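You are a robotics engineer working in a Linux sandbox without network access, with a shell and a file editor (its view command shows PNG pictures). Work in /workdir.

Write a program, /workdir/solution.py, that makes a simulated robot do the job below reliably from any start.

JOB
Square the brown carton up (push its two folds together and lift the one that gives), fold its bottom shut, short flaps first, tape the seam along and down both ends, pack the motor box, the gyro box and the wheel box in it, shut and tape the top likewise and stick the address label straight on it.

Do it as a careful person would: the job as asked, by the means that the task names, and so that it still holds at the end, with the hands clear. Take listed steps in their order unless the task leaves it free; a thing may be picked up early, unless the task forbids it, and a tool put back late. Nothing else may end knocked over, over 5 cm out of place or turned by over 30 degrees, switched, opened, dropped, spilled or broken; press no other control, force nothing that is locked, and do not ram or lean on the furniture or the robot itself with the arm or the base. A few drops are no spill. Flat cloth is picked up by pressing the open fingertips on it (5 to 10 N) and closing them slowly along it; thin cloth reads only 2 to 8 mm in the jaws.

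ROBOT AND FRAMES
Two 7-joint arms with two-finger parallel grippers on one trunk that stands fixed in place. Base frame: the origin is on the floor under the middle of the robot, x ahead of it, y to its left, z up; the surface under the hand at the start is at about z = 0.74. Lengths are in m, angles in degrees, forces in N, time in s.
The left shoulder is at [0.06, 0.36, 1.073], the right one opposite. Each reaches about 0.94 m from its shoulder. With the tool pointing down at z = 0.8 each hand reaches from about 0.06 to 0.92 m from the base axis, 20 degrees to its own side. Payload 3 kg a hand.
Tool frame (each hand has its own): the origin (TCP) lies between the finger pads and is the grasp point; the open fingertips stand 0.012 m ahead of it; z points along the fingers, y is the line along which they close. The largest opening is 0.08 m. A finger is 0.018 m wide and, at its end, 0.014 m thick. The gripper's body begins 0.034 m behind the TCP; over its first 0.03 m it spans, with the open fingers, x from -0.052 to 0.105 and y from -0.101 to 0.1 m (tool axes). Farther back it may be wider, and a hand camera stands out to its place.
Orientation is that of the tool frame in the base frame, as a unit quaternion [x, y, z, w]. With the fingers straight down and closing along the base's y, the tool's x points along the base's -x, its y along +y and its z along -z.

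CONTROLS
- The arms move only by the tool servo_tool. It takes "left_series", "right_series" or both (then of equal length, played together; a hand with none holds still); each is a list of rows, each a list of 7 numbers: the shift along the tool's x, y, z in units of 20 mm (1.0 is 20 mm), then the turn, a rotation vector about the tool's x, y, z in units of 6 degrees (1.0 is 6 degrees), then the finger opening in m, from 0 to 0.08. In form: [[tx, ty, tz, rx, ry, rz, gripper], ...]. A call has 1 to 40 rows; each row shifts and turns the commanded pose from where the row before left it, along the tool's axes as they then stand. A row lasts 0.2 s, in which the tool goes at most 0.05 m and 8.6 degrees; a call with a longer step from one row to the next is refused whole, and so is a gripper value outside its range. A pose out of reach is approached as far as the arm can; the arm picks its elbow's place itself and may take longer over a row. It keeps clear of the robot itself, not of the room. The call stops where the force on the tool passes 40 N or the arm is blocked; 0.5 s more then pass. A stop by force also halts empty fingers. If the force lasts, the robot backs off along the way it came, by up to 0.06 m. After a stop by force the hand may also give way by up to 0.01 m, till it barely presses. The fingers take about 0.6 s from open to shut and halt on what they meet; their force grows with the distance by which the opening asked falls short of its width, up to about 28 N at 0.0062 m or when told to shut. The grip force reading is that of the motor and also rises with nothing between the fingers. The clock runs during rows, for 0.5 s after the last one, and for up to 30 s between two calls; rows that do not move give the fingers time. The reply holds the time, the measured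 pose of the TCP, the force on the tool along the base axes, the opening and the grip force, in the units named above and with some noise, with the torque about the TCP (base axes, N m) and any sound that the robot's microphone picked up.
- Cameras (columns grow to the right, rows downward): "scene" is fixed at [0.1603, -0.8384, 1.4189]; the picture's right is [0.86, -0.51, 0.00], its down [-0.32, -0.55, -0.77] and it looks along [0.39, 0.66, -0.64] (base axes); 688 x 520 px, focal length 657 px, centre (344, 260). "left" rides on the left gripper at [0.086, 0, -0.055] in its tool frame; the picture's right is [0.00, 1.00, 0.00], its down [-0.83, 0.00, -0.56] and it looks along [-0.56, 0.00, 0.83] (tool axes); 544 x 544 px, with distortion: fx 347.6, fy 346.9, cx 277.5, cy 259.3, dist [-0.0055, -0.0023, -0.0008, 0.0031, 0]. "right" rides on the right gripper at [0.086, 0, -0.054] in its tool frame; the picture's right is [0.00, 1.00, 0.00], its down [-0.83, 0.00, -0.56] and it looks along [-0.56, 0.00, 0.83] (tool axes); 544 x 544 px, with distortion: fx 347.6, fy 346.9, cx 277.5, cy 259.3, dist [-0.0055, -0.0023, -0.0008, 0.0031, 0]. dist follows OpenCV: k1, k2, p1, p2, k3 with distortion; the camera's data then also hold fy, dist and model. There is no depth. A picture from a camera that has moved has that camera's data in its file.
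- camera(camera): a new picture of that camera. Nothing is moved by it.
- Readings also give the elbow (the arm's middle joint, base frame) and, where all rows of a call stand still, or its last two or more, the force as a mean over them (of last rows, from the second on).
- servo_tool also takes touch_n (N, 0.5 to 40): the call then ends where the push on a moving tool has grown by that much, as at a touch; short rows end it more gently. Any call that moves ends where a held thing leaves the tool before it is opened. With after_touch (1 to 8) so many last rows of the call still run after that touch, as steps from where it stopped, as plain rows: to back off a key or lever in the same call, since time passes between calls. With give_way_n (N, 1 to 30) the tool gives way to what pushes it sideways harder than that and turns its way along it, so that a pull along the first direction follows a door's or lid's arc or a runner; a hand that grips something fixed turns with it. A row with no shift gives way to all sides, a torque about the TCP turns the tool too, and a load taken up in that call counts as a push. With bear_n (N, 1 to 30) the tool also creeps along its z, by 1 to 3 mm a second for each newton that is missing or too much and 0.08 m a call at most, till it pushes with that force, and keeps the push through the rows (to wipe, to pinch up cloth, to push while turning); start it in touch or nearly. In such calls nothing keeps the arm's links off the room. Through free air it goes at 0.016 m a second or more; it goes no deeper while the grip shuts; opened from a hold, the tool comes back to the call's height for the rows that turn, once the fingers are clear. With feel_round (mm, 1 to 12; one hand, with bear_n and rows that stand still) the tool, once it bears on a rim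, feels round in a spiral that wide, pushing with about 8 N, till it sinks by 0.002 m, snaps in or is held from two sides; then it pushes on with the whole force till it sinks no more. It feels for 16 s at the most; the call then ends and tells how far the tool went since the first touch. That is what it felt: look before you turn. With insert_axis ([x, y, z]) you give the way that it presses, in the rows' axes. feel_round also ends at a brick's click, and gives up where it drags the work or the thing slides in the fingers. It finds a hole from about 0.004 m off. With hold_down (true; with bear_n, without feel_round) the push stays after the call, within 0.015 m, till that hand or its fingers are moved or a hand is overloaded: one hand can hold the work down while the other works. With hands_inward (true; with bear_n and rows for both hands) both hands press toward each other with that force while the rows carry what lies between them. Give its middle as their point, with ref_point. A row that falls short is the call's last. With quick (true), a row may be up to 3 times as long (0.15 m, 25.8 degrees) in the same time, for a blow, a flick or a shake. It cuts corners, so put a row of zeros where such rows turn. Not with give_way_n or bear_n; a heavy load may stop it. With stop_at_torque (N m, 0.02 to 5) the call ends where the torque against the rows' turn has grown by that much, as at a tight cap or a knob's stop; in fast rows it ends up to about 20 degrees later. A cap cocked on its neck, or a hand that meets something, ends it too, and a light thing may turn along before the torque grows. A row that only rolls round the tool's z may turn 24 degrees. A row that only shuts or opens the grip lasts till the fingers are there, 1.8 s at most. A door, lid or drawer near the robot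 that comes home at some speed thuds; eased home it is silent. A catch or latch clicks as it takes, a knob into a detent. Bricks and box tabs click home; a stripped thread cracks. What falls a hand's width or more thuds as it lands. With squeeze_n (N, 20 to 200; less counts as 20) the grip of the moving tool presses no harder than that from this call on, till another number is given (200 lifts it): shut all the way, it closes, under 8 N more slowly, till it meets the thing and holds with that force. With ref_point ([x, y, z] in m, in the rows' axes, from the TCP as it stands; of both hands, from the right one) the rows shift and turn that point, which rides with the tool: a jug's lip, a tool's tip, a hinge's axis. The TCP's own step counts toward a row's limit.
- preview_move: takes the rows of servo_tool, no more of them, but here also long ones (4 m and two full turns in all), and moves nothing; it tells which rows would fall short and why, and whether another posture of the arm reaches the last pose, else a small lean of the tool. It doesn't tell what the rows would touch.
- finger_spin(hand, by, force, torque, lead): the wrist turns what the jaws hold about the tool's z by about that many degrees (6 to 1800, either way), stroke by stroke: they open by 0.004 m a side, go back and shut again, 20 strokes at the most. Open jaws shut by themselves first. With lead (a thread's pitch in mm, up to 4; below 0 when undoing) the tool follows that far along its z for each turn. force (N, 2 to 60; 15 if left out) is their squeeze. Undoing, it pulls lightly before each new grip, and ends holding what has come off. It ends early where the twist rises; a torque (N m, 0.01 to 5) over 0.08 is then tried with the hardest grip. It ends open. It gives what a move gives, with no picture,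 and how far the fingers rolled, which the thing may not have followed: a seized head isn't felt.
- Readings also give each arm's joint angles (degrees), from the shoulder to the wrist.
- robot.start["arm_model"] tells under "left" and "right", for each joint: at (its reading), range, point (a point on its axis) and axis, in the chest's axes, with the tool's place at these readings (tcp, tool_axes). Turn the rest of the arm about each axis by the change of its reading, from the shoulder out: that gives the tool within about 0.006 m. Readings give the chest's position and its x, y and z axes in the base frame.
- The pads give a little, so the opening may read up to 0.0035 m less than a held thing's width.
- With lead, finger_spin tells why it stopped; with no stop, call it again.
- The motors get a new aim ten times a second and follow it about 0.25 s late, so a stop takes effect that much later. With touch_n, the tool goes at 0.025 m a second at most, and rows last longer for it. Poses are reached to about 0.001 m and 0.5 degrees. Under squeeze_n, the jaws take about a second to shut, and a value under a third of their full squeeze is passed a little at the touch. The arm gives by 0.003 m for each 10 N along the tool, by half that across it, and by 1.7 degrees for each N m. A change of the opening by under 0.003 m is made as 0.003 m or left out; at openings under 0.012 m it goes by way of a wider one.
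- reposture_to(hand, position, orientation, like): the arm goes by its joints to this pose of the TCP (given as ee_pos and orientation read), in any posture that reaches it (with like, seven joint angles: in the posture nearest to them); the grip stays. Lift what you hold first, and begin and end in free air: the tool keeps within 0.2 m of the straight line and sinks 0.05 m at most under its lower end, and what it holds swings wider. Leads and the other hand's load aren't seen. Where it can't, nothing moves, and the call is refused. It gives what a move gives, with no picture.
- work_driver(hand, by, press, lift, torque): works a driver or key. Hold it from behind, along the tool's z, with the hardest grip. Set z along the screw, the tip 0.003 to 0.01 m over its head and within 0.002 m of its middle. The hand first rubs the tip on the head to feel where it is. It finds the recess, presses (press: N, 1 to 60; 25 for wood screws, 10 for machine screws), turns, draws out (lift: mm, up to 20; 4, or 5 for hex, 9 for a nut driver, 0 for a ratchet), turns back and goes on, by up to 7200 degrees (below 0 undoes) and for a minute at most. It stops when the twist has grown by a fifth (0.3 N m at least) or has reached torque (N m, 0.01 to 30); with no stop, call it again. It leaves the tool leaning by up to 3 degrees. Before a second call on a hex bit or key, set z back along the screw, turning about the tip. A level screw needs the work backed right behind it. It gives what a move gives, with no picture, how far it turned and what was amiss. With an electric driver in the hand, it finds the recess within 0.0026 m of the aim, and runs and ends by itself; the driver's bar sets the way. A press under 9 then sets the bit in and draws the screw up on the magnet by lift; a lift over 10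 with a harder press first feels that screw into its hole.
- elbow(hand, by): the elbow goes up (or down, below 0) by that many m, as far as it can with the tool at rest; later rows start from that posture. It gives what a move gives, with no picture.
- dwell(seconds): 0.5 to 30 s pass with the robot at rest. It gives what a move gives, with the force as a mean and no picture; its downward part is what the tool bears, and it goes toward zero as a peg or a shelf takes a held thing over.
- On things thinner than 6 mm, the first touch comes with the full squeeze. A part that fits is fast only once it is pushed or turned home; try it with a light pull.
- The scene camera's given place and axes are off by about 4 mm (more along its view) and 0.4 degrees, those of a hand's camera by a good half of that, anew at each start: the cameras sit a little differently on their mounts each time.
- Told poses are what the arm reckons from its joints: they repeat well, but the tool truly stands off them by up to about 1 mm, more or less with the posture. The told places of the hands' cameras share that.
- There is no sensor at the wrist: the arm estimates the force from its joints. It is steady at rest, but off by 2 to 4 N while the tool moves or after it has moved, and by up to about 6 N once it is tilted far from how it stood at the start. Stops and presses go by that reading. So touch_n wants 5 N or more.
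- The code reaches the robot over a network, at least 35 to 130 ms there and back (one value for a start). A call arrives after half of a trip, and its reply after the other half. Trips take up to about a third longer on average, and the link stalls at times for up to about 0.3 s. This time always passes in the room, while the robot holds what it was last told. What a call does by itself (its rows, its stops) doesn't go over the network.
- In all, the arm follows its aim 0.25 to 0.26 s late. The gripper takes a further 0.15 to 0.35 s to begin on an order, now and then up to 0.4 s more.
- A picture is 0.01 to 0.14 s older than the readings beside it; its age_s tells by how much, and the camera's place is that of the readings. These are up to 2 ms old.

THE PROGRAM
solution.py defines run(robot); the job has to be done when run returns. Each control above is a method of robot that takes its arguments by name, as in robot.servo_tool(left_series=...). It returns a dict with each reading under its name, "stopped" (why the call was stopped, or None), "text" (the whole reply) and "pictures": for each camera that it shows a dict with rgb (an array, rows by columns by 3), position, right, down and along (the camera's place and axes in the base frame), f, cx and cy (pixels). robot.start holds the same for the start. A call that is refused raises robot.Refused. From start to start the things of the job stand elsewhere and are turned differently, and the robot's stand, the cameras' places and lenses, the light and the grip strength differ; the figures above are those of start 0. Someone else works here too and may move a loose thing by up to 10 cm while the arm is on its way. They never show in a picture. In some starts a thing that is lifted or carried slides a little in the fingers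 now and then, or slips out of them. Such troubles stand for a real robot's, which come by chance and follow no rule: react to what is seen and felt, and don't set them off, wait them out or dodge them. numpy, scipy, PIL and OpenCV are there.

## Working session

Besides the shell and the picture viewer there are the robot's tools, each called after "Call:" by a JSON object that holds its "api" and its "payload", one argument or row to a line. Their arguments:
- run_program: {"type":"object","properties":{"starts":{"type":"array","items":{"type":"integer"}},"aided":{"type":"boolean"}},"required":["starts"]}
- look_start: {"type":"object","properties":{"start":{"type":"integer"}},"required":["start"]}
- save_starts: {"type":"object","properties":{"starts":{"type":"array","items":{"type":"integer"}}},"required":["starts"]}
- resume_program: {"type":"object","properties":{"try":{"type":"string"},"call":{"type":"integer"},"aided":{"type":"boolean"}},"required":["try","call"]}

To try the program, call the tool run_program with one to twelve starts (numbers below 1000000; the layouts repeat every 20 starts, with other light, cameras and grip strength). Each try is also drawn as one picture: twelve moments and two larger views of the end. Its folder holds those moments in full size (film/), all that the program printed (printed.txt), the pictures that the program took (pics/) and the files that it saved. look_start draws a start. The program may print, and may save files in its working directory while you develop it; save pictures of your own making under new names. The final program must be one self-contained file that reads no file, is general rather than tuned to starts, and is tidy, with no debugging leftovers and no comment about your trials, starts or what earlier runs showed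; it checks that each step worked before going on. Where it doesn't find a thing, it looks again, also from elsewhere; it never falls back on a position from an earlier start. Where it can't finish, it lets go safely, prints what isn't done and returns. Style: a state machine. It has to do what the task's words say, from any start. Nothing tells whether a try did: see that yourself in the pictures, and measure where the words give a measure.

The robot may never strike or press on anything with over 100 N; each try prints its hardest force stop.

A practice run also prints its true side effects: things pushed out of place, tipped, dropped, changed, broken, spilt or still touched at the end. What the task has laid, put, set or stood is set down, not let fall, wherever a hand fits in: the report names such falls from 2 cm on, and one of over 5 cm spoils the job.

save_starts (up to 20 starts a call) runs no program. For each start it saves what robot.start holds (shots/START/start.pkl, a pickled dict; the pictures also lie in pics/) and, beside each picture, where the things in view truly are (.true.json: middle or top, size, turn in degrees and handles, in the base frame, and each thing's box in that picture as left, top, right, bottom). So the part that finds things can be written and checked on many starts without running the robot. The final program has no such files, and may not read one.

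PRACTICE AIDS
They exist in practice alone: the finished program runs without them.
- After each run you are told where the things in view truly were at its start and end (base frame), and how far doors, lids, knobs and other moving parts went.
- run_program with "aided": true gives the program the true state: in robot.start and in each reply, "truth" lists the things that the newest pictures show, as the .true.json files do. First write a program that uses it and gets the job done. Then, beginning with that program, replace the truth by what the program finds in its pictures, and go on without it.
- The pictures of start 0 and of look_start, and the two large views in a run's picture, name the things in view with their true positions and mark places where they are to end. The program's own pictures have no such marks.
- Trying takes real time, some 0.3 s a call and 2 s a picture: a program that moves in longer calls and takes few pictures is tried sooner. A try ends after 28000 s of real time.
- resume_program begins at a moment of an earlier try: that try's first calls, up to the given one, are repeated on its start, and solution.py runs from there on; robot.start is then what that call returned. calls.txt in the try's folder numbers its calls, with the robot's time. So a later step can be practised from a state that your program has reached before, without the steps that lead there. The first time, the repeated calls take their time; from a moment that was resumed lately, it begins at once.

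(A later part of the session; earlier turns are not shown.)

```bash
cd /workdir; cat src/d_eyes.py
```

```text
# ---------------------------------------------------------------- seeing

def bridged(image, reach):
    """The image with its gaps filled, where they are at most twice that many pixels wide in some direction."""
    filled = []
    for angle in range(0, 180, 30):
        line, way = np.zeros((2 * reach + 1,) * 2, np.uint8), np.round(reach * vec(cos(angle), sin(angle))).astype(int)
        cv2.line(line, (reach - way).tolist(), (reach + way).tolist(), 1)
        filled.append(cv2.morphologyEx(image, cv2.MORPH_CLOSE, line | line[::-1, ::-1]))
    return np.max(filled, 0)


# How well a pixel's redness, yellowness and brightness suit a colour.
COLOURS = {
    "card": lambda r, y, b: ramp(r, 0.04, 0.11) * ramp(y, 0.07, 0.15) * ramp(r, 0.5, 0.42) * np.maximum(ramp(y, 0.52, 0.44), ramp(b, -0.8, -0.65)),
    "red": lambda r, y, b: ramp(r - np.maximum(y, 0), 0.15, 0.3),
    "warm": lambda r, y, b: ramp(r, 0.15, 0.3),
    "motor box": lambda r, y, b: ramp(-r - y, 0.15, 0.27),
    "gyro box": lambda r, y, b: np.maximum(ramp(y - r, 0.12, 0.28), ramp(b, -0.1, 0.05) * ramp(y - r, 0.02, 0.06)) * ramp(r, -0.03, -0.09),
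    "wheel box": lambda r, y, b: np.maximum(ramp(r, 0.42, 0.5), ramp(r - y / 2, 0.09, 0.15)) * ramp(y, -0.02, 0.03) * ramp(r + b, -0.9, -0.7),
    "dark": lambda r, y, b: ramp(b, -0.4, -0.6) * ramp(np.abs(r + 0.04), 0.16, 0.1) * ramp(np.abs(y + 0.05), 0.2, 0.13),
    "white": lambda r, y, b: ramp(b, -0.55, -0.35) * ramp(np.hypot(r, y), 0.2, 0.1),
}


def table_tones(tones, rgb):
    """The redness, yellowness and brightness of the white table."""
    red, yellow, bright = tones
    pale = (np.abs(red - 0.05) < 0.14) & (np.abs(yellow - 0.1) < 0.17) & (bright > np.percentile(bright, 97) - 0.5)
    white = pale & (np.max(rgb, 2) < 250)
    if white.sum() < 2000:
        white = bright >= np.percentile(bright, 90)
    return np.array([np.median(red[white]), np.median(yellow[white]), np.median(bright[pale | white])], np.float32)


class View:
    """A hand camera's picture, with its colours taken relative to the white table."""

    def __init__(self, picture, hand, opening, white=None):
        self.hand = hand
        self.eye = Pose(vec(*picture["position"]), np.column_stack([picture[axis] for axis in ("right", "down", "along")]))
        self.focal, self.centre = vec(picture["f"], picture.get("fy", picture["f"])), vec(picture["cx"], picture["cy"])
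        self.dist = vec(*picture.get("dist", [0] * 5))
        light = np.log(cv2.GaussianBlur(np.asarray(picture["rgb"], np.float32), (0, 0), 0.8) + 8)
        tones = np.stack([light[..., 0] - light[..., 1], light[..., 1] - light[..., 2], light[..., 1]])
        self.white = table_tones(tones, picture["rgb"]) if white is None else white
        self.red, self.yellow, self.bright = tones - self.white[:, None, None]
        self.free = np.ones(self.bright.shape, np.uint8)
        finger = corners((-0.013, opening / 2 - 0.003, -0.034), (0.014, opening / 2 + 0.03, 0.016))
        for part in (finger, finger * vec(1, -1, 1), corners((-0.02, -0.1, -0.04), (0.023, 0.1, -0.033))):
            self.hide(hand(part))
        self.maps = {}

    def hide(self, part):
        """Leaves out what lies behind that convex part."""
        cv2.fillConvexPoly(self.free, cv2.convexHull(self.pixels(part).astype(np.int32)), 0)

    def without_floor(self, front, left):
        """Leaves out what is seen past the table's front and left edges."""
        pixels = np.dstack(np.meshgrid(*map(np.arange, self.free.shape[::-1])))
        rays = np.insert((pixels - self.centre) / self.focal, 2, 1, axis=2) @ self.eye.R.T
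        points = self.eye.p + rays * (TABLE - self.eye.p[2]) / np.minimum(rays[..., 2:], -0.01)
        self.free[(points[..., 0] < front) | (points[..., 1] > left)] = 0
        return self

    def correct(self, mount_error):
        self.eye = Pose(self.eye(mount_error), self.eye.R)
        return self

    def votes(self, colour):
        """1 where that colour shows, -1 where it doesn't, 0 behind the fingers."""
        if colour not in self.maps:
            match = COLOURS[colour](self.red, self.yellow, self.bright).astype(np.float32)
            if colour in BOXES:
                glare = ramp(self.bright, 0.15, 0.3)
                match = np.maximum(bridged(match, int(5.5 / (self.eye.p[2] - TABLE))), glare / 2)
            self.maps[colour] = (2 * match - 1) * self.free
        return self.maps[colour]

    def pixels(self, points):
        local = (points - self.eye.p) @ self.eye.R
        xy = local[..., :2] / np.maximum(local[..., 2:], 0.01)
        k1, k2, p1, p2, _ = self.dist
        r2 = np.minimum((xy ** 2).sum(-1, keepdims=True), 2)
        tangential = vec(p2, p1)
        return (xy * (1 + k1 * r2 + k2 * r2 ** 2 + 2 * (xy @ tangential)[..., None]) + r2 * tangential) * self.focal + self.centre

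    def sample(self, image, points):
        """The image's values at those points; nan where they aren't seen."""
        pixels = self.pixels(points).astype(np.float32)
        rows = pixels.reshape(-1, pixels.shape[-2], 2)
        image = np.where(self.free, image, np.float32("nan"))
        return cv2.remap(image, rows, None, cv2.INTER_LINEAR, borderValue=math.nan).reshape(pixels.shape[:-1])

    def count(self, colour, parts):
        """The sum of the votes within the outline of those convex parts, and the outline's area."""
        outlines = [self.pixels(part) for part in parts]
        points, size = np.vstack(outlines), self.free.shape[::-1]
        low, high = (np.clip(corner, 0, size).astype(int) for corner in (points.min(0), points.max(0) + 2))
        if (high <= low).any():
            return 0.0, 0
        mask = np.zeros((high - low)[::-1], np.uint8)
        for outline in outlines:
            cv2.fillConvexPoly(mask, cv2.convexHull((16 * (outline - low)).astype(np.int32)), 1, shift=4)
        area = cv2.countNonZero(mask)
        return cv2.mean(self.votes(colour)[low[1]:high[1], low[0]:high[0]], mask)[0] * area, area

    def shows(self, colour, part):
        votes, area = self.count(colour, [part])
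        return votes > 0.1 * area


PADS = np.array([[0.002, -0.0445, 0.0004], [0.002, 0.0445, 0.0004]])  # the middles of the dark pads, with the jaws wide open


def find_mount_error(views):
    """How far a camera sits from its told place, in its own axes, by where its views show the pads."""
    view, brightest = views[0], np.max([view.bright for view in views], 0)
    pads, seen = view.hand(PADS), []
    for corner in np.maximum(view.pixels(pads).astype(int) - 75, 0):
        window = brightest[corner[1]:corner[1] + 150, corner[0]:corner[0] + 150]
        dark = cv2.morphologyEx((window < np.percentile(window, 8) + 0.5).astype(np.uint8), cv2.MORPH_OPEN, np.ones((7, 7)))
        _, _, stats, middles = cv2.connectedComponentsWithStats(dark)
        seen.append(corner + middles[1 + stats[1:, cv2.CC_STAT_AREA].argmax()])
    error = least_squares(lambda shift: (view.pixels(pads - view.eye.R @ shift) - seen).ravel(), ORIGIN, x_scale=0.001).x
    return error if np.linalg.norm(error) < 0.012 else ORIGIN


def mosaic(views, image, xs, ys, z):
    """Each view's image on a level plane: rows along x, columns along y."""
    points = np.stack(np.meshgrid(xs, ys, [z], indexing="ij"), -1)[:, :, 0]
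    return np.array([view.sample(image(view), points) for view in views])


def mean_seen(images):
    seen = np.isfinite(images)
    return np.where(seen, images, 0).sum(0) / np.maximum(seen.sum(0), 1)


def spots(views, colour, z, radius, xs, ys, count=3):
    """Where, within those ranges, most of a disc at that height has the colour."""
    step = 0.004
    xs, ys = np.arange(*xs, step), np.arange(*ys, step)
    image = mean_seen(mosaic(views, lambda view: view.votes(colour) + 1, xs, ys, z)).astype(np.float32)
    size = 2 * round(radius / step) + 1
    image = cv2.filter2D(image, -1, cv2.getStructuringElement(cv2.MORPH_ELLIPSE, (size, size)).astype(np.float32), borderType=cv2.BORDER_CONSTANT)
    found, least = [], image.max() / 2
    while len(found) < count and image.max() > least:
        i, j = np.unravel_index(image.argmax(), image.shape)
        found.append(vec(xs[i], ys[j], 0))
        cv2.circle(image, (int(j), int(i)), size, 0, -1)
    return found


def agreement(views, layers):
    """The votes for a model, given as layers of (colour, weight, convex parts), and the most that there could be."""
    counts = [(weight * votes, max(weight, 0) * area) for colour, weight, parts in layers for view in views
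              for votes, area in [view.count(colour, parts)]]
    return np.sum(counts, 0)


def fit(views, model, guesses, steps):
    """The model's values that suit the views best, and how well they do (1 at best)."""
    loss = lambda values: -agreement(views, model(*values))[0]
    values = vec(*min(guesses, key=loss))
    for scale in (1, 0.4, 0.12):
        simplex = values + scale * np.vstack([np.zeros(len(values)), np.diag(steps)])
        values = minimize(loss, values, method="Nelder-Mead", options=dict(initial_simplex=simplex, maxfev=22 * len(values))).x
    votes, most = agreement(views, model(*values))
    return values, votes / max(most, 1)


class Shape(NamedTuple):
    """How a rigid thing looks, in its own frame."""
    name: str
    height: float  # of its frame
    layers: list
    mark: np.ndarray  # the middle of a patch in the first layer's colour
    radius: float  # of that patch
    least: float  # agreement by which it counts as found
    period: int = 360


LABEL = corners((-0.045, -0.03, 0), (0.045, 0.03, 0))
LABEL_ON_FEEDER, LABEL_ON_CARTON = place(-0.038, 0, 0), place(0, 0.032, LID)

FLAT = Shape("carton", TABLE, [("card", 1, [corners((-FLAT_LENGTH, -FLAT_WIDTH, 0.002), (FLAT_LENGTH, FLAT_WIDTH, 0.009))])],
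             0.01 * Z, 0.12, 0.7, 180)
CORE = ROLL + circle(0.037, 24) + 0.026 * Z
GUN = Shape("tape gun", GUN_HEIGHT, [("red", 1, [HANDLE, CORE])], ROLL + 0.026 * Z, 0.037, 0.5)


def feeder_layers(label):
    """The dark feeder, less the label that lies on it at that pose."""
    return [("dark", 1, [corners((-0.059, -0.06, -0.075), (0.059, 0.06, 0)), label(LABEL)]), ("dark", -2, [label(LABEL)])]


FEEDER = Shape("label feeder", TABLE + 0.075, feeder_layers(LABEL_ON_FEEDER), -0.025 * Z, 0.06, 0.4)
STUCK_LABEL = Shape("label", ON_BOTTOM + LID, [("white", 2, [LABEL]), ("white", -1, [LABEL + 0.007 * np.sign(LABEL)])],
                    ORIGIN, 0.03, 0.3, 180)


def placed(frame, layers):
    return [(colour, weight, [frame(part) for part in parts]) for colour, weight, parts in layers]


def box_shape(name, size, floor=TABLE):
    return Shape(name, floor + size[2] / 2, [(name, 1, [corners(-size / 2, size / 2)])], size / 2 * Z, 0.03, 0.15, 180)


def fallen_gun_shape(rest):
    """The gun resting that way. On its back, its plate hides most of the roll."""
    roll, red = ROLL_RIMS, [HANDLE]
    if rest == "upright":
        red = [HANDLE, CORE]
    elif rest == "on its back":
        roll, red = roll[roll[:, 1] > 0.038], [np.minimum(HANDLE, 0.013), CORE[CORE[:, 1] > 0.038] * vec(1, 1, -1)]
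    mark = vec(*GUN_RESTS[rest](roll.mean(0))[:2], 0.055)
    return Shape("tape gun", TABLE, placed(GUN_RESTS[rest], [("warm", 1, [roll]), ("red", 2, red)]), mark, 0.035, 0.4)


def fit_shape(views, shape, marks, yaws):
    """The pose of the thing, whose mark is near one of those points."""
    def pose(x, y, yaw):
        return put(shape.mark, vec(x, y, shape.height + shape.mark[2]), turned(Z, wrap(yaw)))

    def model(*values):
        return placed(pose(*values), shape.layers)

    fits = [fit(views, model, [(*mark[:2], yaw) for yaw in yaws], (0.012, 0.012, 8)) for mark in marks]
    values, quality = max(fits, key=lambda fitted: agreement(views, model(*fitted[0]))[0], default=(ORIGIN, 0))
    if quality < shape.least:
        raise Unseen(shape.name)
    return pose(*values)


def find(views, shape, xs, ys):
    """The pose of the thing, wherever within those ranges it is."""
    marks = spots(views, shape.layers[0][0], shape.height + shape.mark[2], shape.radius, xs, ys)
    return fit_shape(views, shape, marks, range(0, shape.period, 6))


def find_near(views, shape, pose, within=0.13):
    x, y, _ = pose(shape.mark)
    return find(views, shape, (x - within, x + within), (y - within, y + within))


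def find_again(views, shape, pose, within=0.012):
    """The pose of the thing from close by; it has to be about where it was."""
    found = fit_shape(views, shape, [pose(shape.mark)], [pose.yaw])
    expect(apart(found, pose) < within and found.angle_to(pose) < 10, f"the {shape.name} has moved")
    return found


def find_likeliest(views, shapes, xs, ys):
    """The key of the shape that suits the views best, and its pose."""
    found = {}
    for key, shape in shapes.items():
        with suppress(Unseen):
            found[key] = find(views, shape, xs, ys)
    if not found:
        raise Unseen(shape.name)
    return max(found.items(), key=lambda entry: agreement(views, placed(entry[1], shapes[entry[0]].layers))[0])


WORK_X, WORK_Y = (0.2, 0.9), (-0.55, 0.15)


def find_flat(views):
    """The flat carton, its x toward the fold that is farther from the slits in its upper layer."""
    flat = find(views, FLAT, WORK_X, WORK_Y)

    def slit(pose):
        points = np.stack(np.meshgrid(np.linspace(-0.04, -0.021, 20), np.r_[-0.1:-0.055:10j, 0.055:0.1:10j], [0.01]), -1)[:, :, 0]
        profiles = np.array([view.sample(view.bright, pose(points)) for view in views])
        return mean_seen((profiles.max(2) - profiles.min(2)).ravel())

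    return max((flat, flat @ twist(Z, 180)), key=slit) @ place(-0.003, 0, 0)


def find_table(views):
    """The x of the table's front edge and the y of its left edge."""
    def edge(values, profile):
        rise = cv2.filter2D(profile, -1, np.sign(np.arange(-3.0, 4))[:, None], borderType=cv2.BORDER_REPLICATE)
        if rise.max() < 1:
            raise Unseen("table's edge")
        return values[rise.argmax()]

    image = lambda xs, ys: mean_seen(mosaic(views, lambda view: (view.votes("white") + 1) / 2, xs, ys, TABLE))
    xs, ys = np.arange(0.2, 0.55, 0.003), np.arange(0.38, 0, -0.003)
    front = edge(xs, np.percentile(image(xs, np.arange(-0.45, 0.1, 0.01)), 80, axis=1))
    return front, edge(ys, np.percentile(image(front + np.arange(0.01, 0.15, 0.005), ys), 70, axis=0))


def find_leaflet(views, front):
    """The line of shadow at the foot of the leaflet that stands behind the work; its x runs across that line."""
    xs, ys = np.arange(0.36, 0.6, 0.002), np.arange(-0.12, 0.12, 0.008)
    points = np.stack(np.meshgrid(xs, ys, [0], indexing="ij"), -1)[:, :, 0]
    frames, strength = [place(front, -0.2, TABLE, yaw) for yaw in np.arange(-14, 14.1, 0.7)], []
    for frame in frames:
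        bright = np.array([view.sample(view.bright, frame(points)) for view in views])
        beside = np.minimum(np.roll(bright, 9, 1), np.roll(bright, -3, 1))
        strength.append(np.median(mean_seen(np.clip(beside - bright, 0, 0.2) * (beside > -0.5)), 1))
    strength = np.array(strength)[:, 9:-3]
    strong = np.flatnonzero(strength.max(0) > max(0.03, 0.6 * strength.max()))
    if not strong.size:
        raise Unseen("leaflet")
    nearest = strength[:, :strong[0] + 6]
    row, column = np.unravel_index(nearest.argmax(), nearest.shape)
    return frames[row] @ place(xs[9 + column], 0, 0)


def find_label(views, feeder):
    """The label's pose, also if it lies askew on the feeder."""
    def model(x, y, yaw, *label):
        return placed(place(x, y, FEEDER.height, yaw), feeder_layers(label_pose(*label)))

    def label_pose(along, across, skew):
        return place(along, across, 0, skew) @ LABEL_ON_FEEDER

    guesses = [(*feeder.p[:2], feeder.yaw - skew * share, 0, 0, skew) for skew in range(-48, 49, 8) for share in (0, 0.5, 1)]
    for _ in range(2):
        values, quality = fit(views, model, guesses, (0.006, 0.006, 5, 0.006, 0.006, 5))
        guesses = [values]
    if quality < FEEDER.least:
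        raise Unseen("label")
    return place(*values[:2], FEEDER.height, values[2]) @ label_pose(*values[3:])


FLAPS = {"far": X, "near": -X, "left": Y, "right": -Y}  # each with the way that its wall faces


def carton_shape(depth, shear, flaps):
    """The body, down to that depth, and the flaps, folded in by those angles."""
    half = vec(LENGTH + BOARD, WIDTH + BOARD, 0)
    parts = [corners(-half - depth * Z, half + LONG_HINGE * Z)]
    for outward, angle in zip(FLAPS.values(), flaps):
        hinge = outward * half + Z * (SHORT_HINGE if outward[0] else LONG_HINGE)
        tip = hinge + FLAP * (Z * cos(angle) - outward * sin(angle))
        side = np.cross(Z, outward) * half
        parts.append(np.array([hinge - side, hinge + side, tip - 0.96 * side, tip + 0.96 * side]))
    return [part + np.outer(np.clip(part[:, 1], -WIDTH, WIDTH), vec(sin(shear), cos(shear) - 1, 0)) for part in parts]


def find_tube(views, guess):
    """The carton lying on its side, and by how much its end walls lean."""
    def model(x, y, yaw, shear):
        frame = place(x, y, ON_SIDE + WIDTH * (cos(shear) - 1), yaw) @ twist(X, 90)
        return [("card", 1, [frame(part) for part in carton_shape(FLAT_WIDTH, shear, [0] * 4)])]

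    starts = [guess.p, *spots(views, "card", ON_SIDE, 0.1, WORK_X, WORK_Y, 1)]
    fits = [fit(views, model, [(*start[:2], guess.yaw + by, shear) for start in starts for by in range(-90, 90, 10)], (0.01, 0.01, 5, 8))
            for shear in (0, 60)]
    (x, y, yaw, shear), quality = max(fits, key=lambda fitted: agreement(views, model(*fitted[0]))[0])
    if quality < 0.75:
        raise Unseen("carton")
    return place(x, y, ON_SIDE, TIP_YAW + wrap(yaw - TIP_YAW, 180)), min(shear, 90 - FLAT_ANGLE)


def find_carton(views, guess, flaps):
    """The upright carton and its flaps' angles. An angle that hardly shows in the outline stays as expected."""
    z = guess.p[2]

    def model(angles, x, y, yaw, shear):
        return [("card", 1, [place(x, y, z, yaw)(part) for part in carton_shape(z - TABLE, shear, angles.values())])]

    def merit(angles, values):
        surprise = sum(min((angles[flap] - flaps[flap]) ** 2 / 1600, 1) for flap in FLAPS)
        return agreement(views, model(angles, *values))[0] - 2500 * surprise

    def refined(values):
        angles = flaps
        for steps in (range(-180, 181, 10), range(-8, 9, 2)):
            for flap in FLAPS:
                trials = [{**angles, flap: angles[flap] + by} for by in steps if abs(angles[flap] + by) <= 90]
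                angles = max(trials, key=lambda trial: merit(trial, values))
            values, quality = fit(views, partial(model, angles), [values], (0.004, 0.004, 2, 3))
        return angles, values, quality

    starts = [guess.p, *spots(views, "card", z, 0.08, WORK_X, WORK_Y, 1)]
    guesses = [(*start[:2], guess.yaw + by, 0) for start in starts for by in range(-90, 90, 10)]
    moved, _ = fit(views, partial(model, flaps), guesses, (0.01, 0.01, 5, 3))
    angles, values, quality = max(refined(moved), refined((*guess.p[:2], guess.yaw, 0)), key=lambda found: merit(*found[:2]))
    if quality < 0.55:
        raise Unseen("carton")
    return place(*values[:2], z, values[2]), angles


def find_in_carton(views, name, carton):
    """The end of the open carton (1 is far, -1 near) toward which that box lies in it."""
    shape = box_shape(name, BOXES[name], TABLE + 0.02)._replace(least=0.3)
    x, y, _ = carton.inverse()(find_near(views, shape, carton, LENGTH).p)
    expect(abs(x) < LENGTH and abs(y) < WIDTH, name, Unseen)
    return 1 if x > 0 else -1


def find_slip(view, colour, body, ways):
    """How far a body, given in the hand's frame, has tipped between the fingers and slid those ways."""
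    def slip(pitch, *slides):
        return Pose(np.dot(slides, ways), turned(Y, pitch))

    guesses = [(pitch, slide, *[0] * len(ways[1:])) for pitch in range(-40, 41, 5) for slide in (0, -0.008, 0.008)]
    values, quality = fit([view], lambda *values: [(colour, 1, [(view.hand @ slip(*values))(body)])], guesses, [3] + [0.003] * len(ways))
    expect(quality > 0.15, "thing in the hand", Unseen)
    return slip(*values)


def find_gun_grip(view):
    """The hand's pose in the frame of the gun, by the well-lit part of the handle."""
    view.hide(view.hand(corners((-0.06, -0.04, -0.012), (0.022, 0.04, -0.012))))
    grip = GUN_GRIP @ Pose(ORIGIN, find_slip(view, "red", GUN_GRIP.inverse()(HANDLE), [Y]).R.T)
    return grip if grip.angle_to(GUN_GRIP) > 1.5 else GUN_GRIP


def tape_shows(views, face, xs):
    """Whether, at each of those x, the middle of a face differs in colour from its two sides in one of the views."""
    strips = [np.linspace(y - 0.009, y + 0.009, 9) for y in (-0.046, 0, 0.046)]
    points = face(np.stack(np.meshgrid(xs, np.concatenate(strips), [0], indexing="ij"), -1)[:, :, 0])
    contrasts = []
    for view in views:
        tones = np.array([view.sample(image, points) for image in (view.red, view.yellow / 2)])
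        contrasts.append(np.hypot(*np.median(tones.reshape(2, -1, 3, 9), 3) @ vec(-0.5, 1, -0.5)))
    return (np.array(contrasts) > 0.022).any(0).all()


def is_taped(views, carton):
    """Whether tape runs along the lid and down both ends; the first view faces the far end, the other the near one."""
    ends = [carton @ Pose(outward * (LENGTH + BOARD) + LID * Z, axes(outward, -Z)) for outward in (X, -X)]
    return (tape_shows(views, carton.shifted(LID * Z), np.linspace(-0.085, 0.085, 9))
            and all(tape_shows([view], end, (0.014, 0.022, 0.03)) for view, end in zip(views, ends)))
```

```bash
cd /workdir; cat src/e_room.py
```

```text
# ---------------------------------------------------------------- where there is room

def frame_points(low, high, step):
    """Points along the edges of a box."""
    lines = [np.linspace(a, b, math.ceil((b - a) / step) + 1) for a, b in zip(low, high)]
    points = np.stack(np.meshgrid(*lines), -1).reshape(-1, 3)
    return points[(np.isclose(points, low) | np.isclose(points, high)).sum(1) >= 2]


def hand_points(opening):
    return np.vstack([frame_points(low, high, max(0.016, 0.45 * np.subtract(high, low).min())) for low, high in hand_parts(opening)])


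def swept(frame, beats, opening):
    """The outlines of the hands at all those beats."""
    return np.vstack([(frame @ pose)(hand_points(opening)) for beat in beats for pose in beat.values()])


def underside(*clouds):
    """The lowest of those points in each small square of the table."""
    points = np.vstack(clouds)
    points = points[np.argsort(points[:, 2])]
    return points[np.unique(np.round(points[:, :2] / 0.008), axis=0, return_index=True)[1]]


def footprint(half_x, half_y):
    """Points on the table, closely along a rectangle's rim and more sparsely within."""
    inner = np.meshgrid(span(-half_x, half_x, 0.025), span(-half_y, half_y, 0.025), [TABLE])
    return np.vstack([frame_points((-half_x, -half_y, TABLE), (half_x, half_y, TABLE), 0.01),
                      np.stack(inner, -1).reshape(-1, 3)])


def grid(xs, ys):
    """Shifts on the table, a centimetre apart, within those two ranges."""
    return np.stack(np.meshgrid(*(np.arange(low, high + 0.005, 0.01) for low, high in (xs, ys)), [0]), -1).reshape(-1, 3)


def level(pose):
    return place(*pose.p[:2], 0, pose.yaw)


def between(stops):
    """Poses close together on the way through those stops."""
    return [a.blend(b, share) for a, b in zip(stops, stops[1:])
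            for share in span(0, 1, 1 / max(np.linalg.norm(b.p - a.p) / 0.012, a.angle_to(b) / 4, 1))]


class Block(NamedTuple):
    """An upright prism on the table: a rectangle about the pose, widened by a radius."""
    pose: Pose
    half: tuple
    top: float
    radius: float = 0.0

    def clearance(self, points, shifts=ORIGIN[None]):
        """How near those points come, for each of the shifts."""
        points = points[points[:, 2] < TABLE + self.top + ENOUGH]
        offsets = (points[:, :2] - self.pose.p[:2]) @ self.pose.R[:2, :2]
        x, y = (np.abs(offsets[:, i] + shifts[:, :2] @ self.pose.R[:2, i:i + 1]) - self.half[i] for i in (0, 1))
        aside = np.hypot(np.maximum(x, 0), np.maximum(y, 0)) + np.minimum(np.maximum(x, y), 0) - self.radius
        above = points[:, 2] - TABLE - self.top
        distance = np.hypot(np.maximum(aside, 0), np.maximum(above, 0)) + np.minimum(np.maximum(aside, above), 0)
        return distance.min(1, initial=ENOUGH)

    def outline(self):
        return level(self.pose)(corners((*np.negative(self.half), TABLE), (*self.half, TABLE + self.top)))


class Plan(NamedTuple):
    way: list
    points: np.ndarray  # all that moves there, in the base frame
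    score: float


ENOUGH, SCANT = 0.02, 0.006  # clearances: more than the one is no better, less than the other is a risk
SHIFT_COST = 0.009  # the clearance that it is worth to leave a box where it lies


def worth(clearance):
    return clearance + 3 * np.minimum(clearance - SCANT, 0)


class Room:
    """What stands on the table, as last seen, and the choice of places for the work."""

    def __init__(self, front, left, leaflet, gun, feeder, boxes):
        self.front, self.left, self.leaflet = front, left, leaflet
        self.gun, self.feeder, self.boxes = gun, feeder, boxes
        self.right = gun.p[1] - 0.07
        self.sizes = dict(BOXES)  # as the boxes lie
        self.gun_away = False

    def box_shape(self, name):
        return box_shape(name, self.sizes[name])

    def box_blocks(self, but=None):
        return [Block(box, self.sizes[name][:2] / 2, self.sizes[name][2]) for name, box in self.boxes.items() if name != but]

    def clearance(self, points, shifts=ORIGIN[None], also=()):
        """How near those points come to anything but the boxes, for each of the shifts."""
        blocks = [Block(self.feeder, (0.059, 0.06), 0.077), Block(self.feeder @ place(-0.06, 0, 0), (0.023, 0.03), 0.079),
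                  Block(place(0.6, self.right - 0.5, 0), (0.5, 0.5), 0.06), *also]
        if not self.gun_away:
            blocks += [Block(self.gun @ place(*ROLL), (0, 0), 0.058, ROLL_RADIUS), Block(self.gun @ place(-0.035, 0, 0), (0.066, 0.012), 0.043),
                       Block(self.gun @ place(0.11, -0.02, 0), (0.097, 0.026), 0.058)]
        facing = self.leaflet.R @ vec(-cos(LEAFLET_LEAN), 0, sin(LEAFLET_LEAN))
        ahead = ((points[points[:, 2] < LEAFLET_TOP + ENOUGH] - self.leaflet.p) @ facing).min(initial=1) + shifts @ facing
        return np.min([ahead] + [block.clearance(points, shifts) for block in blocks], 0)

    def on_table(self, points, shifts):
        """How far those points stay from the table's edges, for each of the shifts."""
        return np.minimum(points[:, 0].min() + shifts[:, 0] - self.front, self.left - points[:, 1].max() - shifts[:, 1])

    def judge(self, points, shifts, least, tidying):
        """The worth of the clearance; while tidying, a box in the way counts as the cost of shifting it."""
        least, cost = np.minimum(least, self.clearance(points, shifts)), 0
        for block in self.box_blocks():
            clear = block.clearance(points, shifts)
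            shifted = tidying & (clear < SCANT)
            least, cost = np.where(shifted, least, np.minimum(least, clear)), cost + SHIFT_COST * shifted
        return worth(least) - cost

    def places(self, body, feet, shifts, yaws, dislike, tidying, count=1):
        """The best places for a body that stands on those feet."""
        found = []
        for yaw in yaws:
            turn = twist(Z, yaw)
            score = self.judge(turn(body), shifts, self.on_table(turn(feet), shifts), tidying) - dislike(shifts, yaw)
            found += [(score[i], turn.shifted(shifts[i])) for i in np.argsort(-score)[:max(1, count // 4)]]
        found.sort(key=lambda entry: -entry[0])
        return [Plan([pose], pose(body), score) for score, pose in found[:count]]

    def place_to_square(self, flat, tidying=False):
        """The way of the flat carton to where both hands can get at its folds."""
        flat, sheet = level(flat), footprint(FLAT_LENGTH, FLAT_WIDTH)
        body = underside(sheet, swept(place(0, 0, TABLE), [beside_both_folds(), *backing_off(0.014)[:2]], 0.04))
        feet = np.vstack([footprint(FLAT_LENGTH - 0.01, 0.05), footprint(FLAT_LENGTH + 0.025, 0.03)])

        def dislike(shifts, yaw):
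            x, y = shifts.T[:2]
            cramped = np.maximum(0.44 + 0.002 * max(-95 - yaw, 0) - x, 0) + np.maximum(x - 0.6, 0) + np.maximum(np.abs(y + 0.21) - 0.11, 0)
            effort = np.linalg.norm(shifts - flat.p, axis=1) + 0.002 * abs(wrap(yaw - flat.yaw))
            return 0.04 * effort + 0.3 * cramped + 4e-5 * max(abs(yaw - TIP_YAW) - 7, 0)

        here, = self.places(body, feet, flat.p[None], [flat.yaw], dislike, tidying)
        plans = [Plan([], here.points, here.score + 0.002)] if -124 < flat.yaw < -36 else []
        lies_free = self.judge(flat(sheet), ORIGIN[None], SCANT, False)[0]
        for plan in self.places(body, feet, grid((0.42, 0.6), (-0.32, -0.1)), range(-122, -36, 5), dislike, tidying, 40):
            goal = plan.way[0]
            for way in ([goal], [Pose(goal.p, flat.R), goal], [Pose(flat.p, goal.R), goal]):
                trail = np.vstack([pose(sheet) for pose in between([flat, *way])])
                squeeze = self.judge(trail, ORIGIN[None], SCANT, False)[0] - lies_free
                plans.append(Plan(way, underside(plan.points, trail), plan.score + min(squeeze, 0) / 2 - 1e-4 * len(way)))
        return max(plans, key=lambda plan: plan.score)

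    def place_to_tip(self, tube, tidying=False):
        """Where the tube is taken from the sides: as it lies, if that will do."""
        tube, sheet = level(tube), footprint(0.1, FLAT_WIDTH)
        body = underside(sheet, swept(place(0, 0, ON_SIDE), [tube_clamp(0), tube_clamp(0.018)], CLAMP_OPENING))
        dislike = lambda shifts, yaw: awkward_tip(shifts, yaw) + 0.02 * np.linalg.norm(shifts - tube.p, axis=1)
        best, = self.places(body, sheet * vec(1, 0.5, 1), grid((0.45, 0.58), (-0.3, -0.06)), (-98, TIP_YAW, -86), dislike, tidying)
        here, = self.places(body, sheet * vec(1, 0.5, 1), tube.p[None], [tube.yaw], dislike, tidying)
        return here if here.score > best.score - 0.008 else best

    def place_to_stand(self, tidying=False):
        """Where the tube is stood on its top flaps and can be turned round."""
        body = underside(footprint(0.11, 0.08), circle(0.125) + TABLE * Z,
                         swept(place(0, 0, ON_FLAPS) @ twist(X, -90), [tube_clamp(0), tube_clamp(0.018)], CLAMP_OPENING))
        dislike = lambda shifts, yaw: awkward_tip(shifts, yaw) + 0.02 * np.linalg.norm(shifts - WORK_MIDDLE, axis=1)
        return self.places(body, circle(0.115), grid((0.45, 0.58), (-0.31, -0.06)), (-98, TIP_YAW, -86), dislike, tidying)[0]

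    def bench(self, end, tidying=False):
        """Where the carton stands while that end is shut and taped."""
        carton = place(0, 0, ON_FLAPS if end == "bottom" else ON_BOTTOM)
        gun = np.vstack([ROLL + circle(ROLL_RADIUS) + side * 0.029 * Z for side in (-1, 1)] + [ROLLER + circle(0.012)])
        gun = np.vstack([gun, GUN_GRIP(hand_points(0.022))])
        clouds = [footprint(0.1, 0.072), (carton @ gun_at(LENGTH + 0.028, LID - TAIL, FAR_LEAN))(gun)]
        if end == "bottom":
            clouds += [circle(0.125) + TABLE * Z,
                       swept(carton @ twist(Y, 180), [side_clamp(-45, 0), side_clamp(-45, 0.02)], 0.06)]
        else:
            clouds += [swept(carton, [side_clamp(30, 0), side_clamp(30, 0.02), on_long_flaps(-75), in_long_flaps(-85)], 0.06)]
        hand_work = [Block(self.gun, (0.04, 0.102), 0.0)]
        if end == "top":
            hand_work.append(Block(self.feeder @ place(-0.155, -0.015, 0), (0.095, 0.045), 0.0))

        def dislike(shifts, yaw):
            x, y = (shifts - WORK_MIDDLE).T[:2]
            spare = yaw - handy_yaw(shifts)
            askew = 0.0008 * np.maximum(np.abs(spare) - 2, 0) + 0.004 * np.maximum(-spare - (3 if end == "bottom" else 8), 0)
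            near_end, handle_end = (np.hypot(*(shifts - turned(Z, yaw) @ (back * X) - SHOULDER[RIGHT]).T[:2]) for back in (LENGTH, 0.34))
            cramped = (np.maximum(0.35 - near_end, 0) + 0.3 * np.maximum(-0.045 - x, 0)
                       + (1 if end == "bottom" else 0.2) * np.maximum(0.163 - handle_end, 0))
            arms_crossed = np.maximum(0.67 * x - 0.77 * y + 0.0036 * yaw - 0.175, 0)
            stretched = np.maximum(np.hypot(*(shifts + turned(Z, yaw) @ (0.029 * X) - SHOULDER[LEFT]).T[:2]) - 0.775, 0)
            in_the_way = sum(ENOUGH - block.clearance(twist(Z, yaw)(clouds[0]), shifts) for block in hand_work)
            return askew + cramped + arms_crossed + 2 * stretched * (end == "top") + in_the_way + 0.03 * np.hypot(x, y)

        return self.places(underside(*clouds), footprint(0.11, 0.08), grid((0.45, 0.58), (-0.31, -0.05)), range(-6, 28, 3), dislike, tidying)[0]

    def grasps(self, name, box, carton, shifts=ORIGIN[None]):
        """Both ways round to take that box, each with the hand's clearance for each of the shifts."""
        size, found = self.sizes[name], []
        for frame in (box, box @ twist(Z, 180)):
            hand = place(*frame.p[:2], TABLE + size[2] / 2, frame.yaw) @ box_grip(size)
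            clear = self.clearance(underside(hand(hand_points(size[1] + GRASP_SLACK))), shifts,
                                   self.box_blocks(name) + [open_carton(carton)])
            found.append((hand, clear - strain(LEFT, hand.shifted(shifts.mean(0)))))
        return found

    def grasp(self, name, carton):
        hand, clear = max(self.grasps(name, self.boxes[name], carton), key=lambda grasp: grasp[1][0])
        return hand, clear[0]

    def box_in_the_way(self, flat):
        """A box that would hinder the work or cannot be taken where it lies, and how to shift it."""
        square = self.place_to_square(flat, True)
        later = [self.place_to_tip([flat, *square.way][-1] @ TUBE_ON_FLAT, True), self.place_to_stand(True),
                 self.bench("bottom", True), self.bench("top", True)]
        needed, carton = np.vstack([plan.points for plan in later]), later[-1].way[0]
        sheet = level(flat)(footprint(FLAT_LENGTH, FLAT_WIDTH))
        for name, block in zip(self.boxes, self.box_blocks()):
            if (min(block.clearance(needed)[0], self.grasp(name, carton)[1] + 0.002) < SCANT
                    or block.clearance(square.points)[0] < min(SCANT, block.clearance(sheet)[0] - 0.002)):
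                shift = self.shift_of(name, carton, underside(needed, square.points), Block(flat, (FLAT_LENGTH, FLAT_WIDTH), 0.011))
                if shift:
                    return name, *shift
        return None

    def box_hemmed_in(self, name, carton):
        """How to shift that box, if it cannot be taken where it lies."""
        if self.grasp(name, carton)[1] < SCANT / 2:
            return self.shift_of(name, carton, level(carton)(footprint(0.1, 0.072)), open_carton(carton))
        return None

    def shift_of(self, name, carton, keep_clear, obstacle):
        """The way to slide a box to where it is out of the way and can be taken, with the touch and opening for it."""
        size, box = self.sizes[name], level(self.boxes[name])
        body, blocks = footprint(*size[:2] / 2), self.box_blocks(name) + [obstacle]
        shifts = grid((box.p[0] - 0.16, box.p[0] + 0.16), (box.p[1] - 0.08, box.p[1] + 0.16))

        def clearance(turn):
            return np.min([self.clearance(turn(body), shifts, blocks), self.on_table(turn(body), shifts),
                           Block(turn, size[:2] / 2, size[2]).clearance(keep_clear, -shifts),
                           np.maximum(*(clear for _, clear in self.grasps(name, turn, carton, shifts)))], 0)

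        return self.best_slide(LEFT, box, body, size, blocks, shifts, clearance)

    def gun_hemmed_in(self, rest, gun, carton):
        """How to drag the fallen gun, if it cannot be taken as it is. If it stands, it is dragged sideways, and tips over."""
        gun, take = level(gun), at_handle_end(rest).shifted(TABLE * Z)
        body, hand = underside(GUN_RESTS[rest](GUN_OUTLINE) + TABLE * Z), underside(take(hand_points(GUN_OPENING)))
        blocks, width = self.box_blocks() + [shut_carton(carton)], 0.09 if rest in LYING else 0.04
        shifts = np.vstack([gun.p, grid((gun.p[0] - 0.2, gun.p[0] + 0.12), (gun.p[1] - 0.2, gun.p[1] + 0.12))[::3]])

        def promise(turn, shifts):
            if rest not in LYING:
                return np.abs(gun.inverse()(shifts)[:, 1]) - 0.08
            hands = [turn.shifted(shift) @ take for shift in shifts]
            return self.clearance(turn(hand), shifts, blocks) - [strain(RIGHT, pose) + apart(pose, within_reach(RIGHT, pose)) for pose in hands]

        def clearance(turn):
            follows_turn = ENOUGH + np.linalg.norm(shifts - gun.p, axis=1) - turn.angle_to(gun) / 300
            return np.min([self.clearance(turn(body), shifts, blocks), self.on_table(circle(0.04), shifts),
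                           promise(turn, shifts), follows_turn], 0)

        if promise(twist(Z, gun.yaw), shifts[:1])[0] < SCANT / 2:
            return self.best_slide(RIGHT, gun, body, vec(width, width, GUN_RESTS[rest](ROLL_RIMS)[:, 2].max()), blocks, shifts, clearance)
        return None

    def best_slide(self, hand, start, body, top, blocks, shifts, clearance):
        """The way to slide a body to where the clearance for its turn is good, with the touch on its top and the opening."""
        touches = [(touch, opening, underside(touch(hand_points(opening)))) for touch, opening in touches_on(top)]
        goals, options = [], []
        for by in range(-90, 91, 15):
            turn = twist(Z, start.yaw + by)
            score = worth(clearance(turn)) - 0.06 * np.linalg.norm(shifts - start.p, axis=1) - 5e-5 * abs(by)
            goals += [(score[i], turn.shifted(shifts[i])) for i in np.argsort(-score)[:6]]
        lies_free = min(self.clearance(start(body), also=blocks)[0], SCANT)
        for score, goal in goals:
            way = [start, *between([start, goal])]
            trail = self.clearance(np.vstack([pose(body) for pose in way]), also=blocks)[0] - lies_free
            for touch, opening, outline in touches:
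                clear = self.clearance(np.vstack([pose(outline) for pose in way[::3] + way[-1:]]), also=blocks)[0]
                if clear > SCANT / 2:
                    clear -= max(strain(hand, pose @ touch) for pose in (start, goal))
                    merit = score + 3 * min(trail, 0) + worth(min(clear, 0.01)) + 0.04 * opening - 0.01 * touch.R[2, 2]
                    options.append((merit, [start, goal], touch, opening))
        return max(options, key=lambda option: option[0], default=())[1:]


GUN_OUTLINE = np.vstack([ROLL_RIMS, frame_points(HANDLE[0], HANDLE[-1], 0.015), frame_points((0.13, -0.044, -0.028), (0.203, -0.02, 0.028), 0.015)])
WORK_MIDDLE = vec(0.52, -0.17, 0)
TIP_YAW = -92
TUBE_ON_FLAT = place(-0.03, 0, ON_SIDE - TABLE)


def handy_yaw(points):
    """The yaw of a seam there from which on the right arm has room for the gun at its near end."""
    x, y = (points - WORK_MIDDLE).T[:2]
    return 16 - 115 * x + 55 * y - 180 * y ** 2


def awkward_tip(shifts, yaw):
    """How much the wrists are cramped when they tip the tube there."""
    x, y = shifts.T[:2]
    outside = np.maximum(0.47 - x, 0) + np.maximum(x - 0.58, 0) + np.maximum(np.abs(y + 0.17) - 0.12, 0)
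    return 0.4 * outside + 0.0015 * np.maximum(np.abs(yaw - TIP_YAW - 35 * (y + 0.19)) - 6, 0)


def strain(hand, pose):
    """A cost, as a loss of clearance, for a wrist far from the middle of its range."""
    angle = abs(wrist_angle(hand, pose)[0] - WRIST_MIDDLE)
    return 1e-5 * angle + 0.002 * max(angle - 135, 0)


def open_carton(carton):
    return Block(carton, (0.102, 0.128), 0.16)


def shut_carton(carton):
    return Block(carton, (0.102, 0.075), carton.p[2] + LID + 0.003 - TABLE)
```

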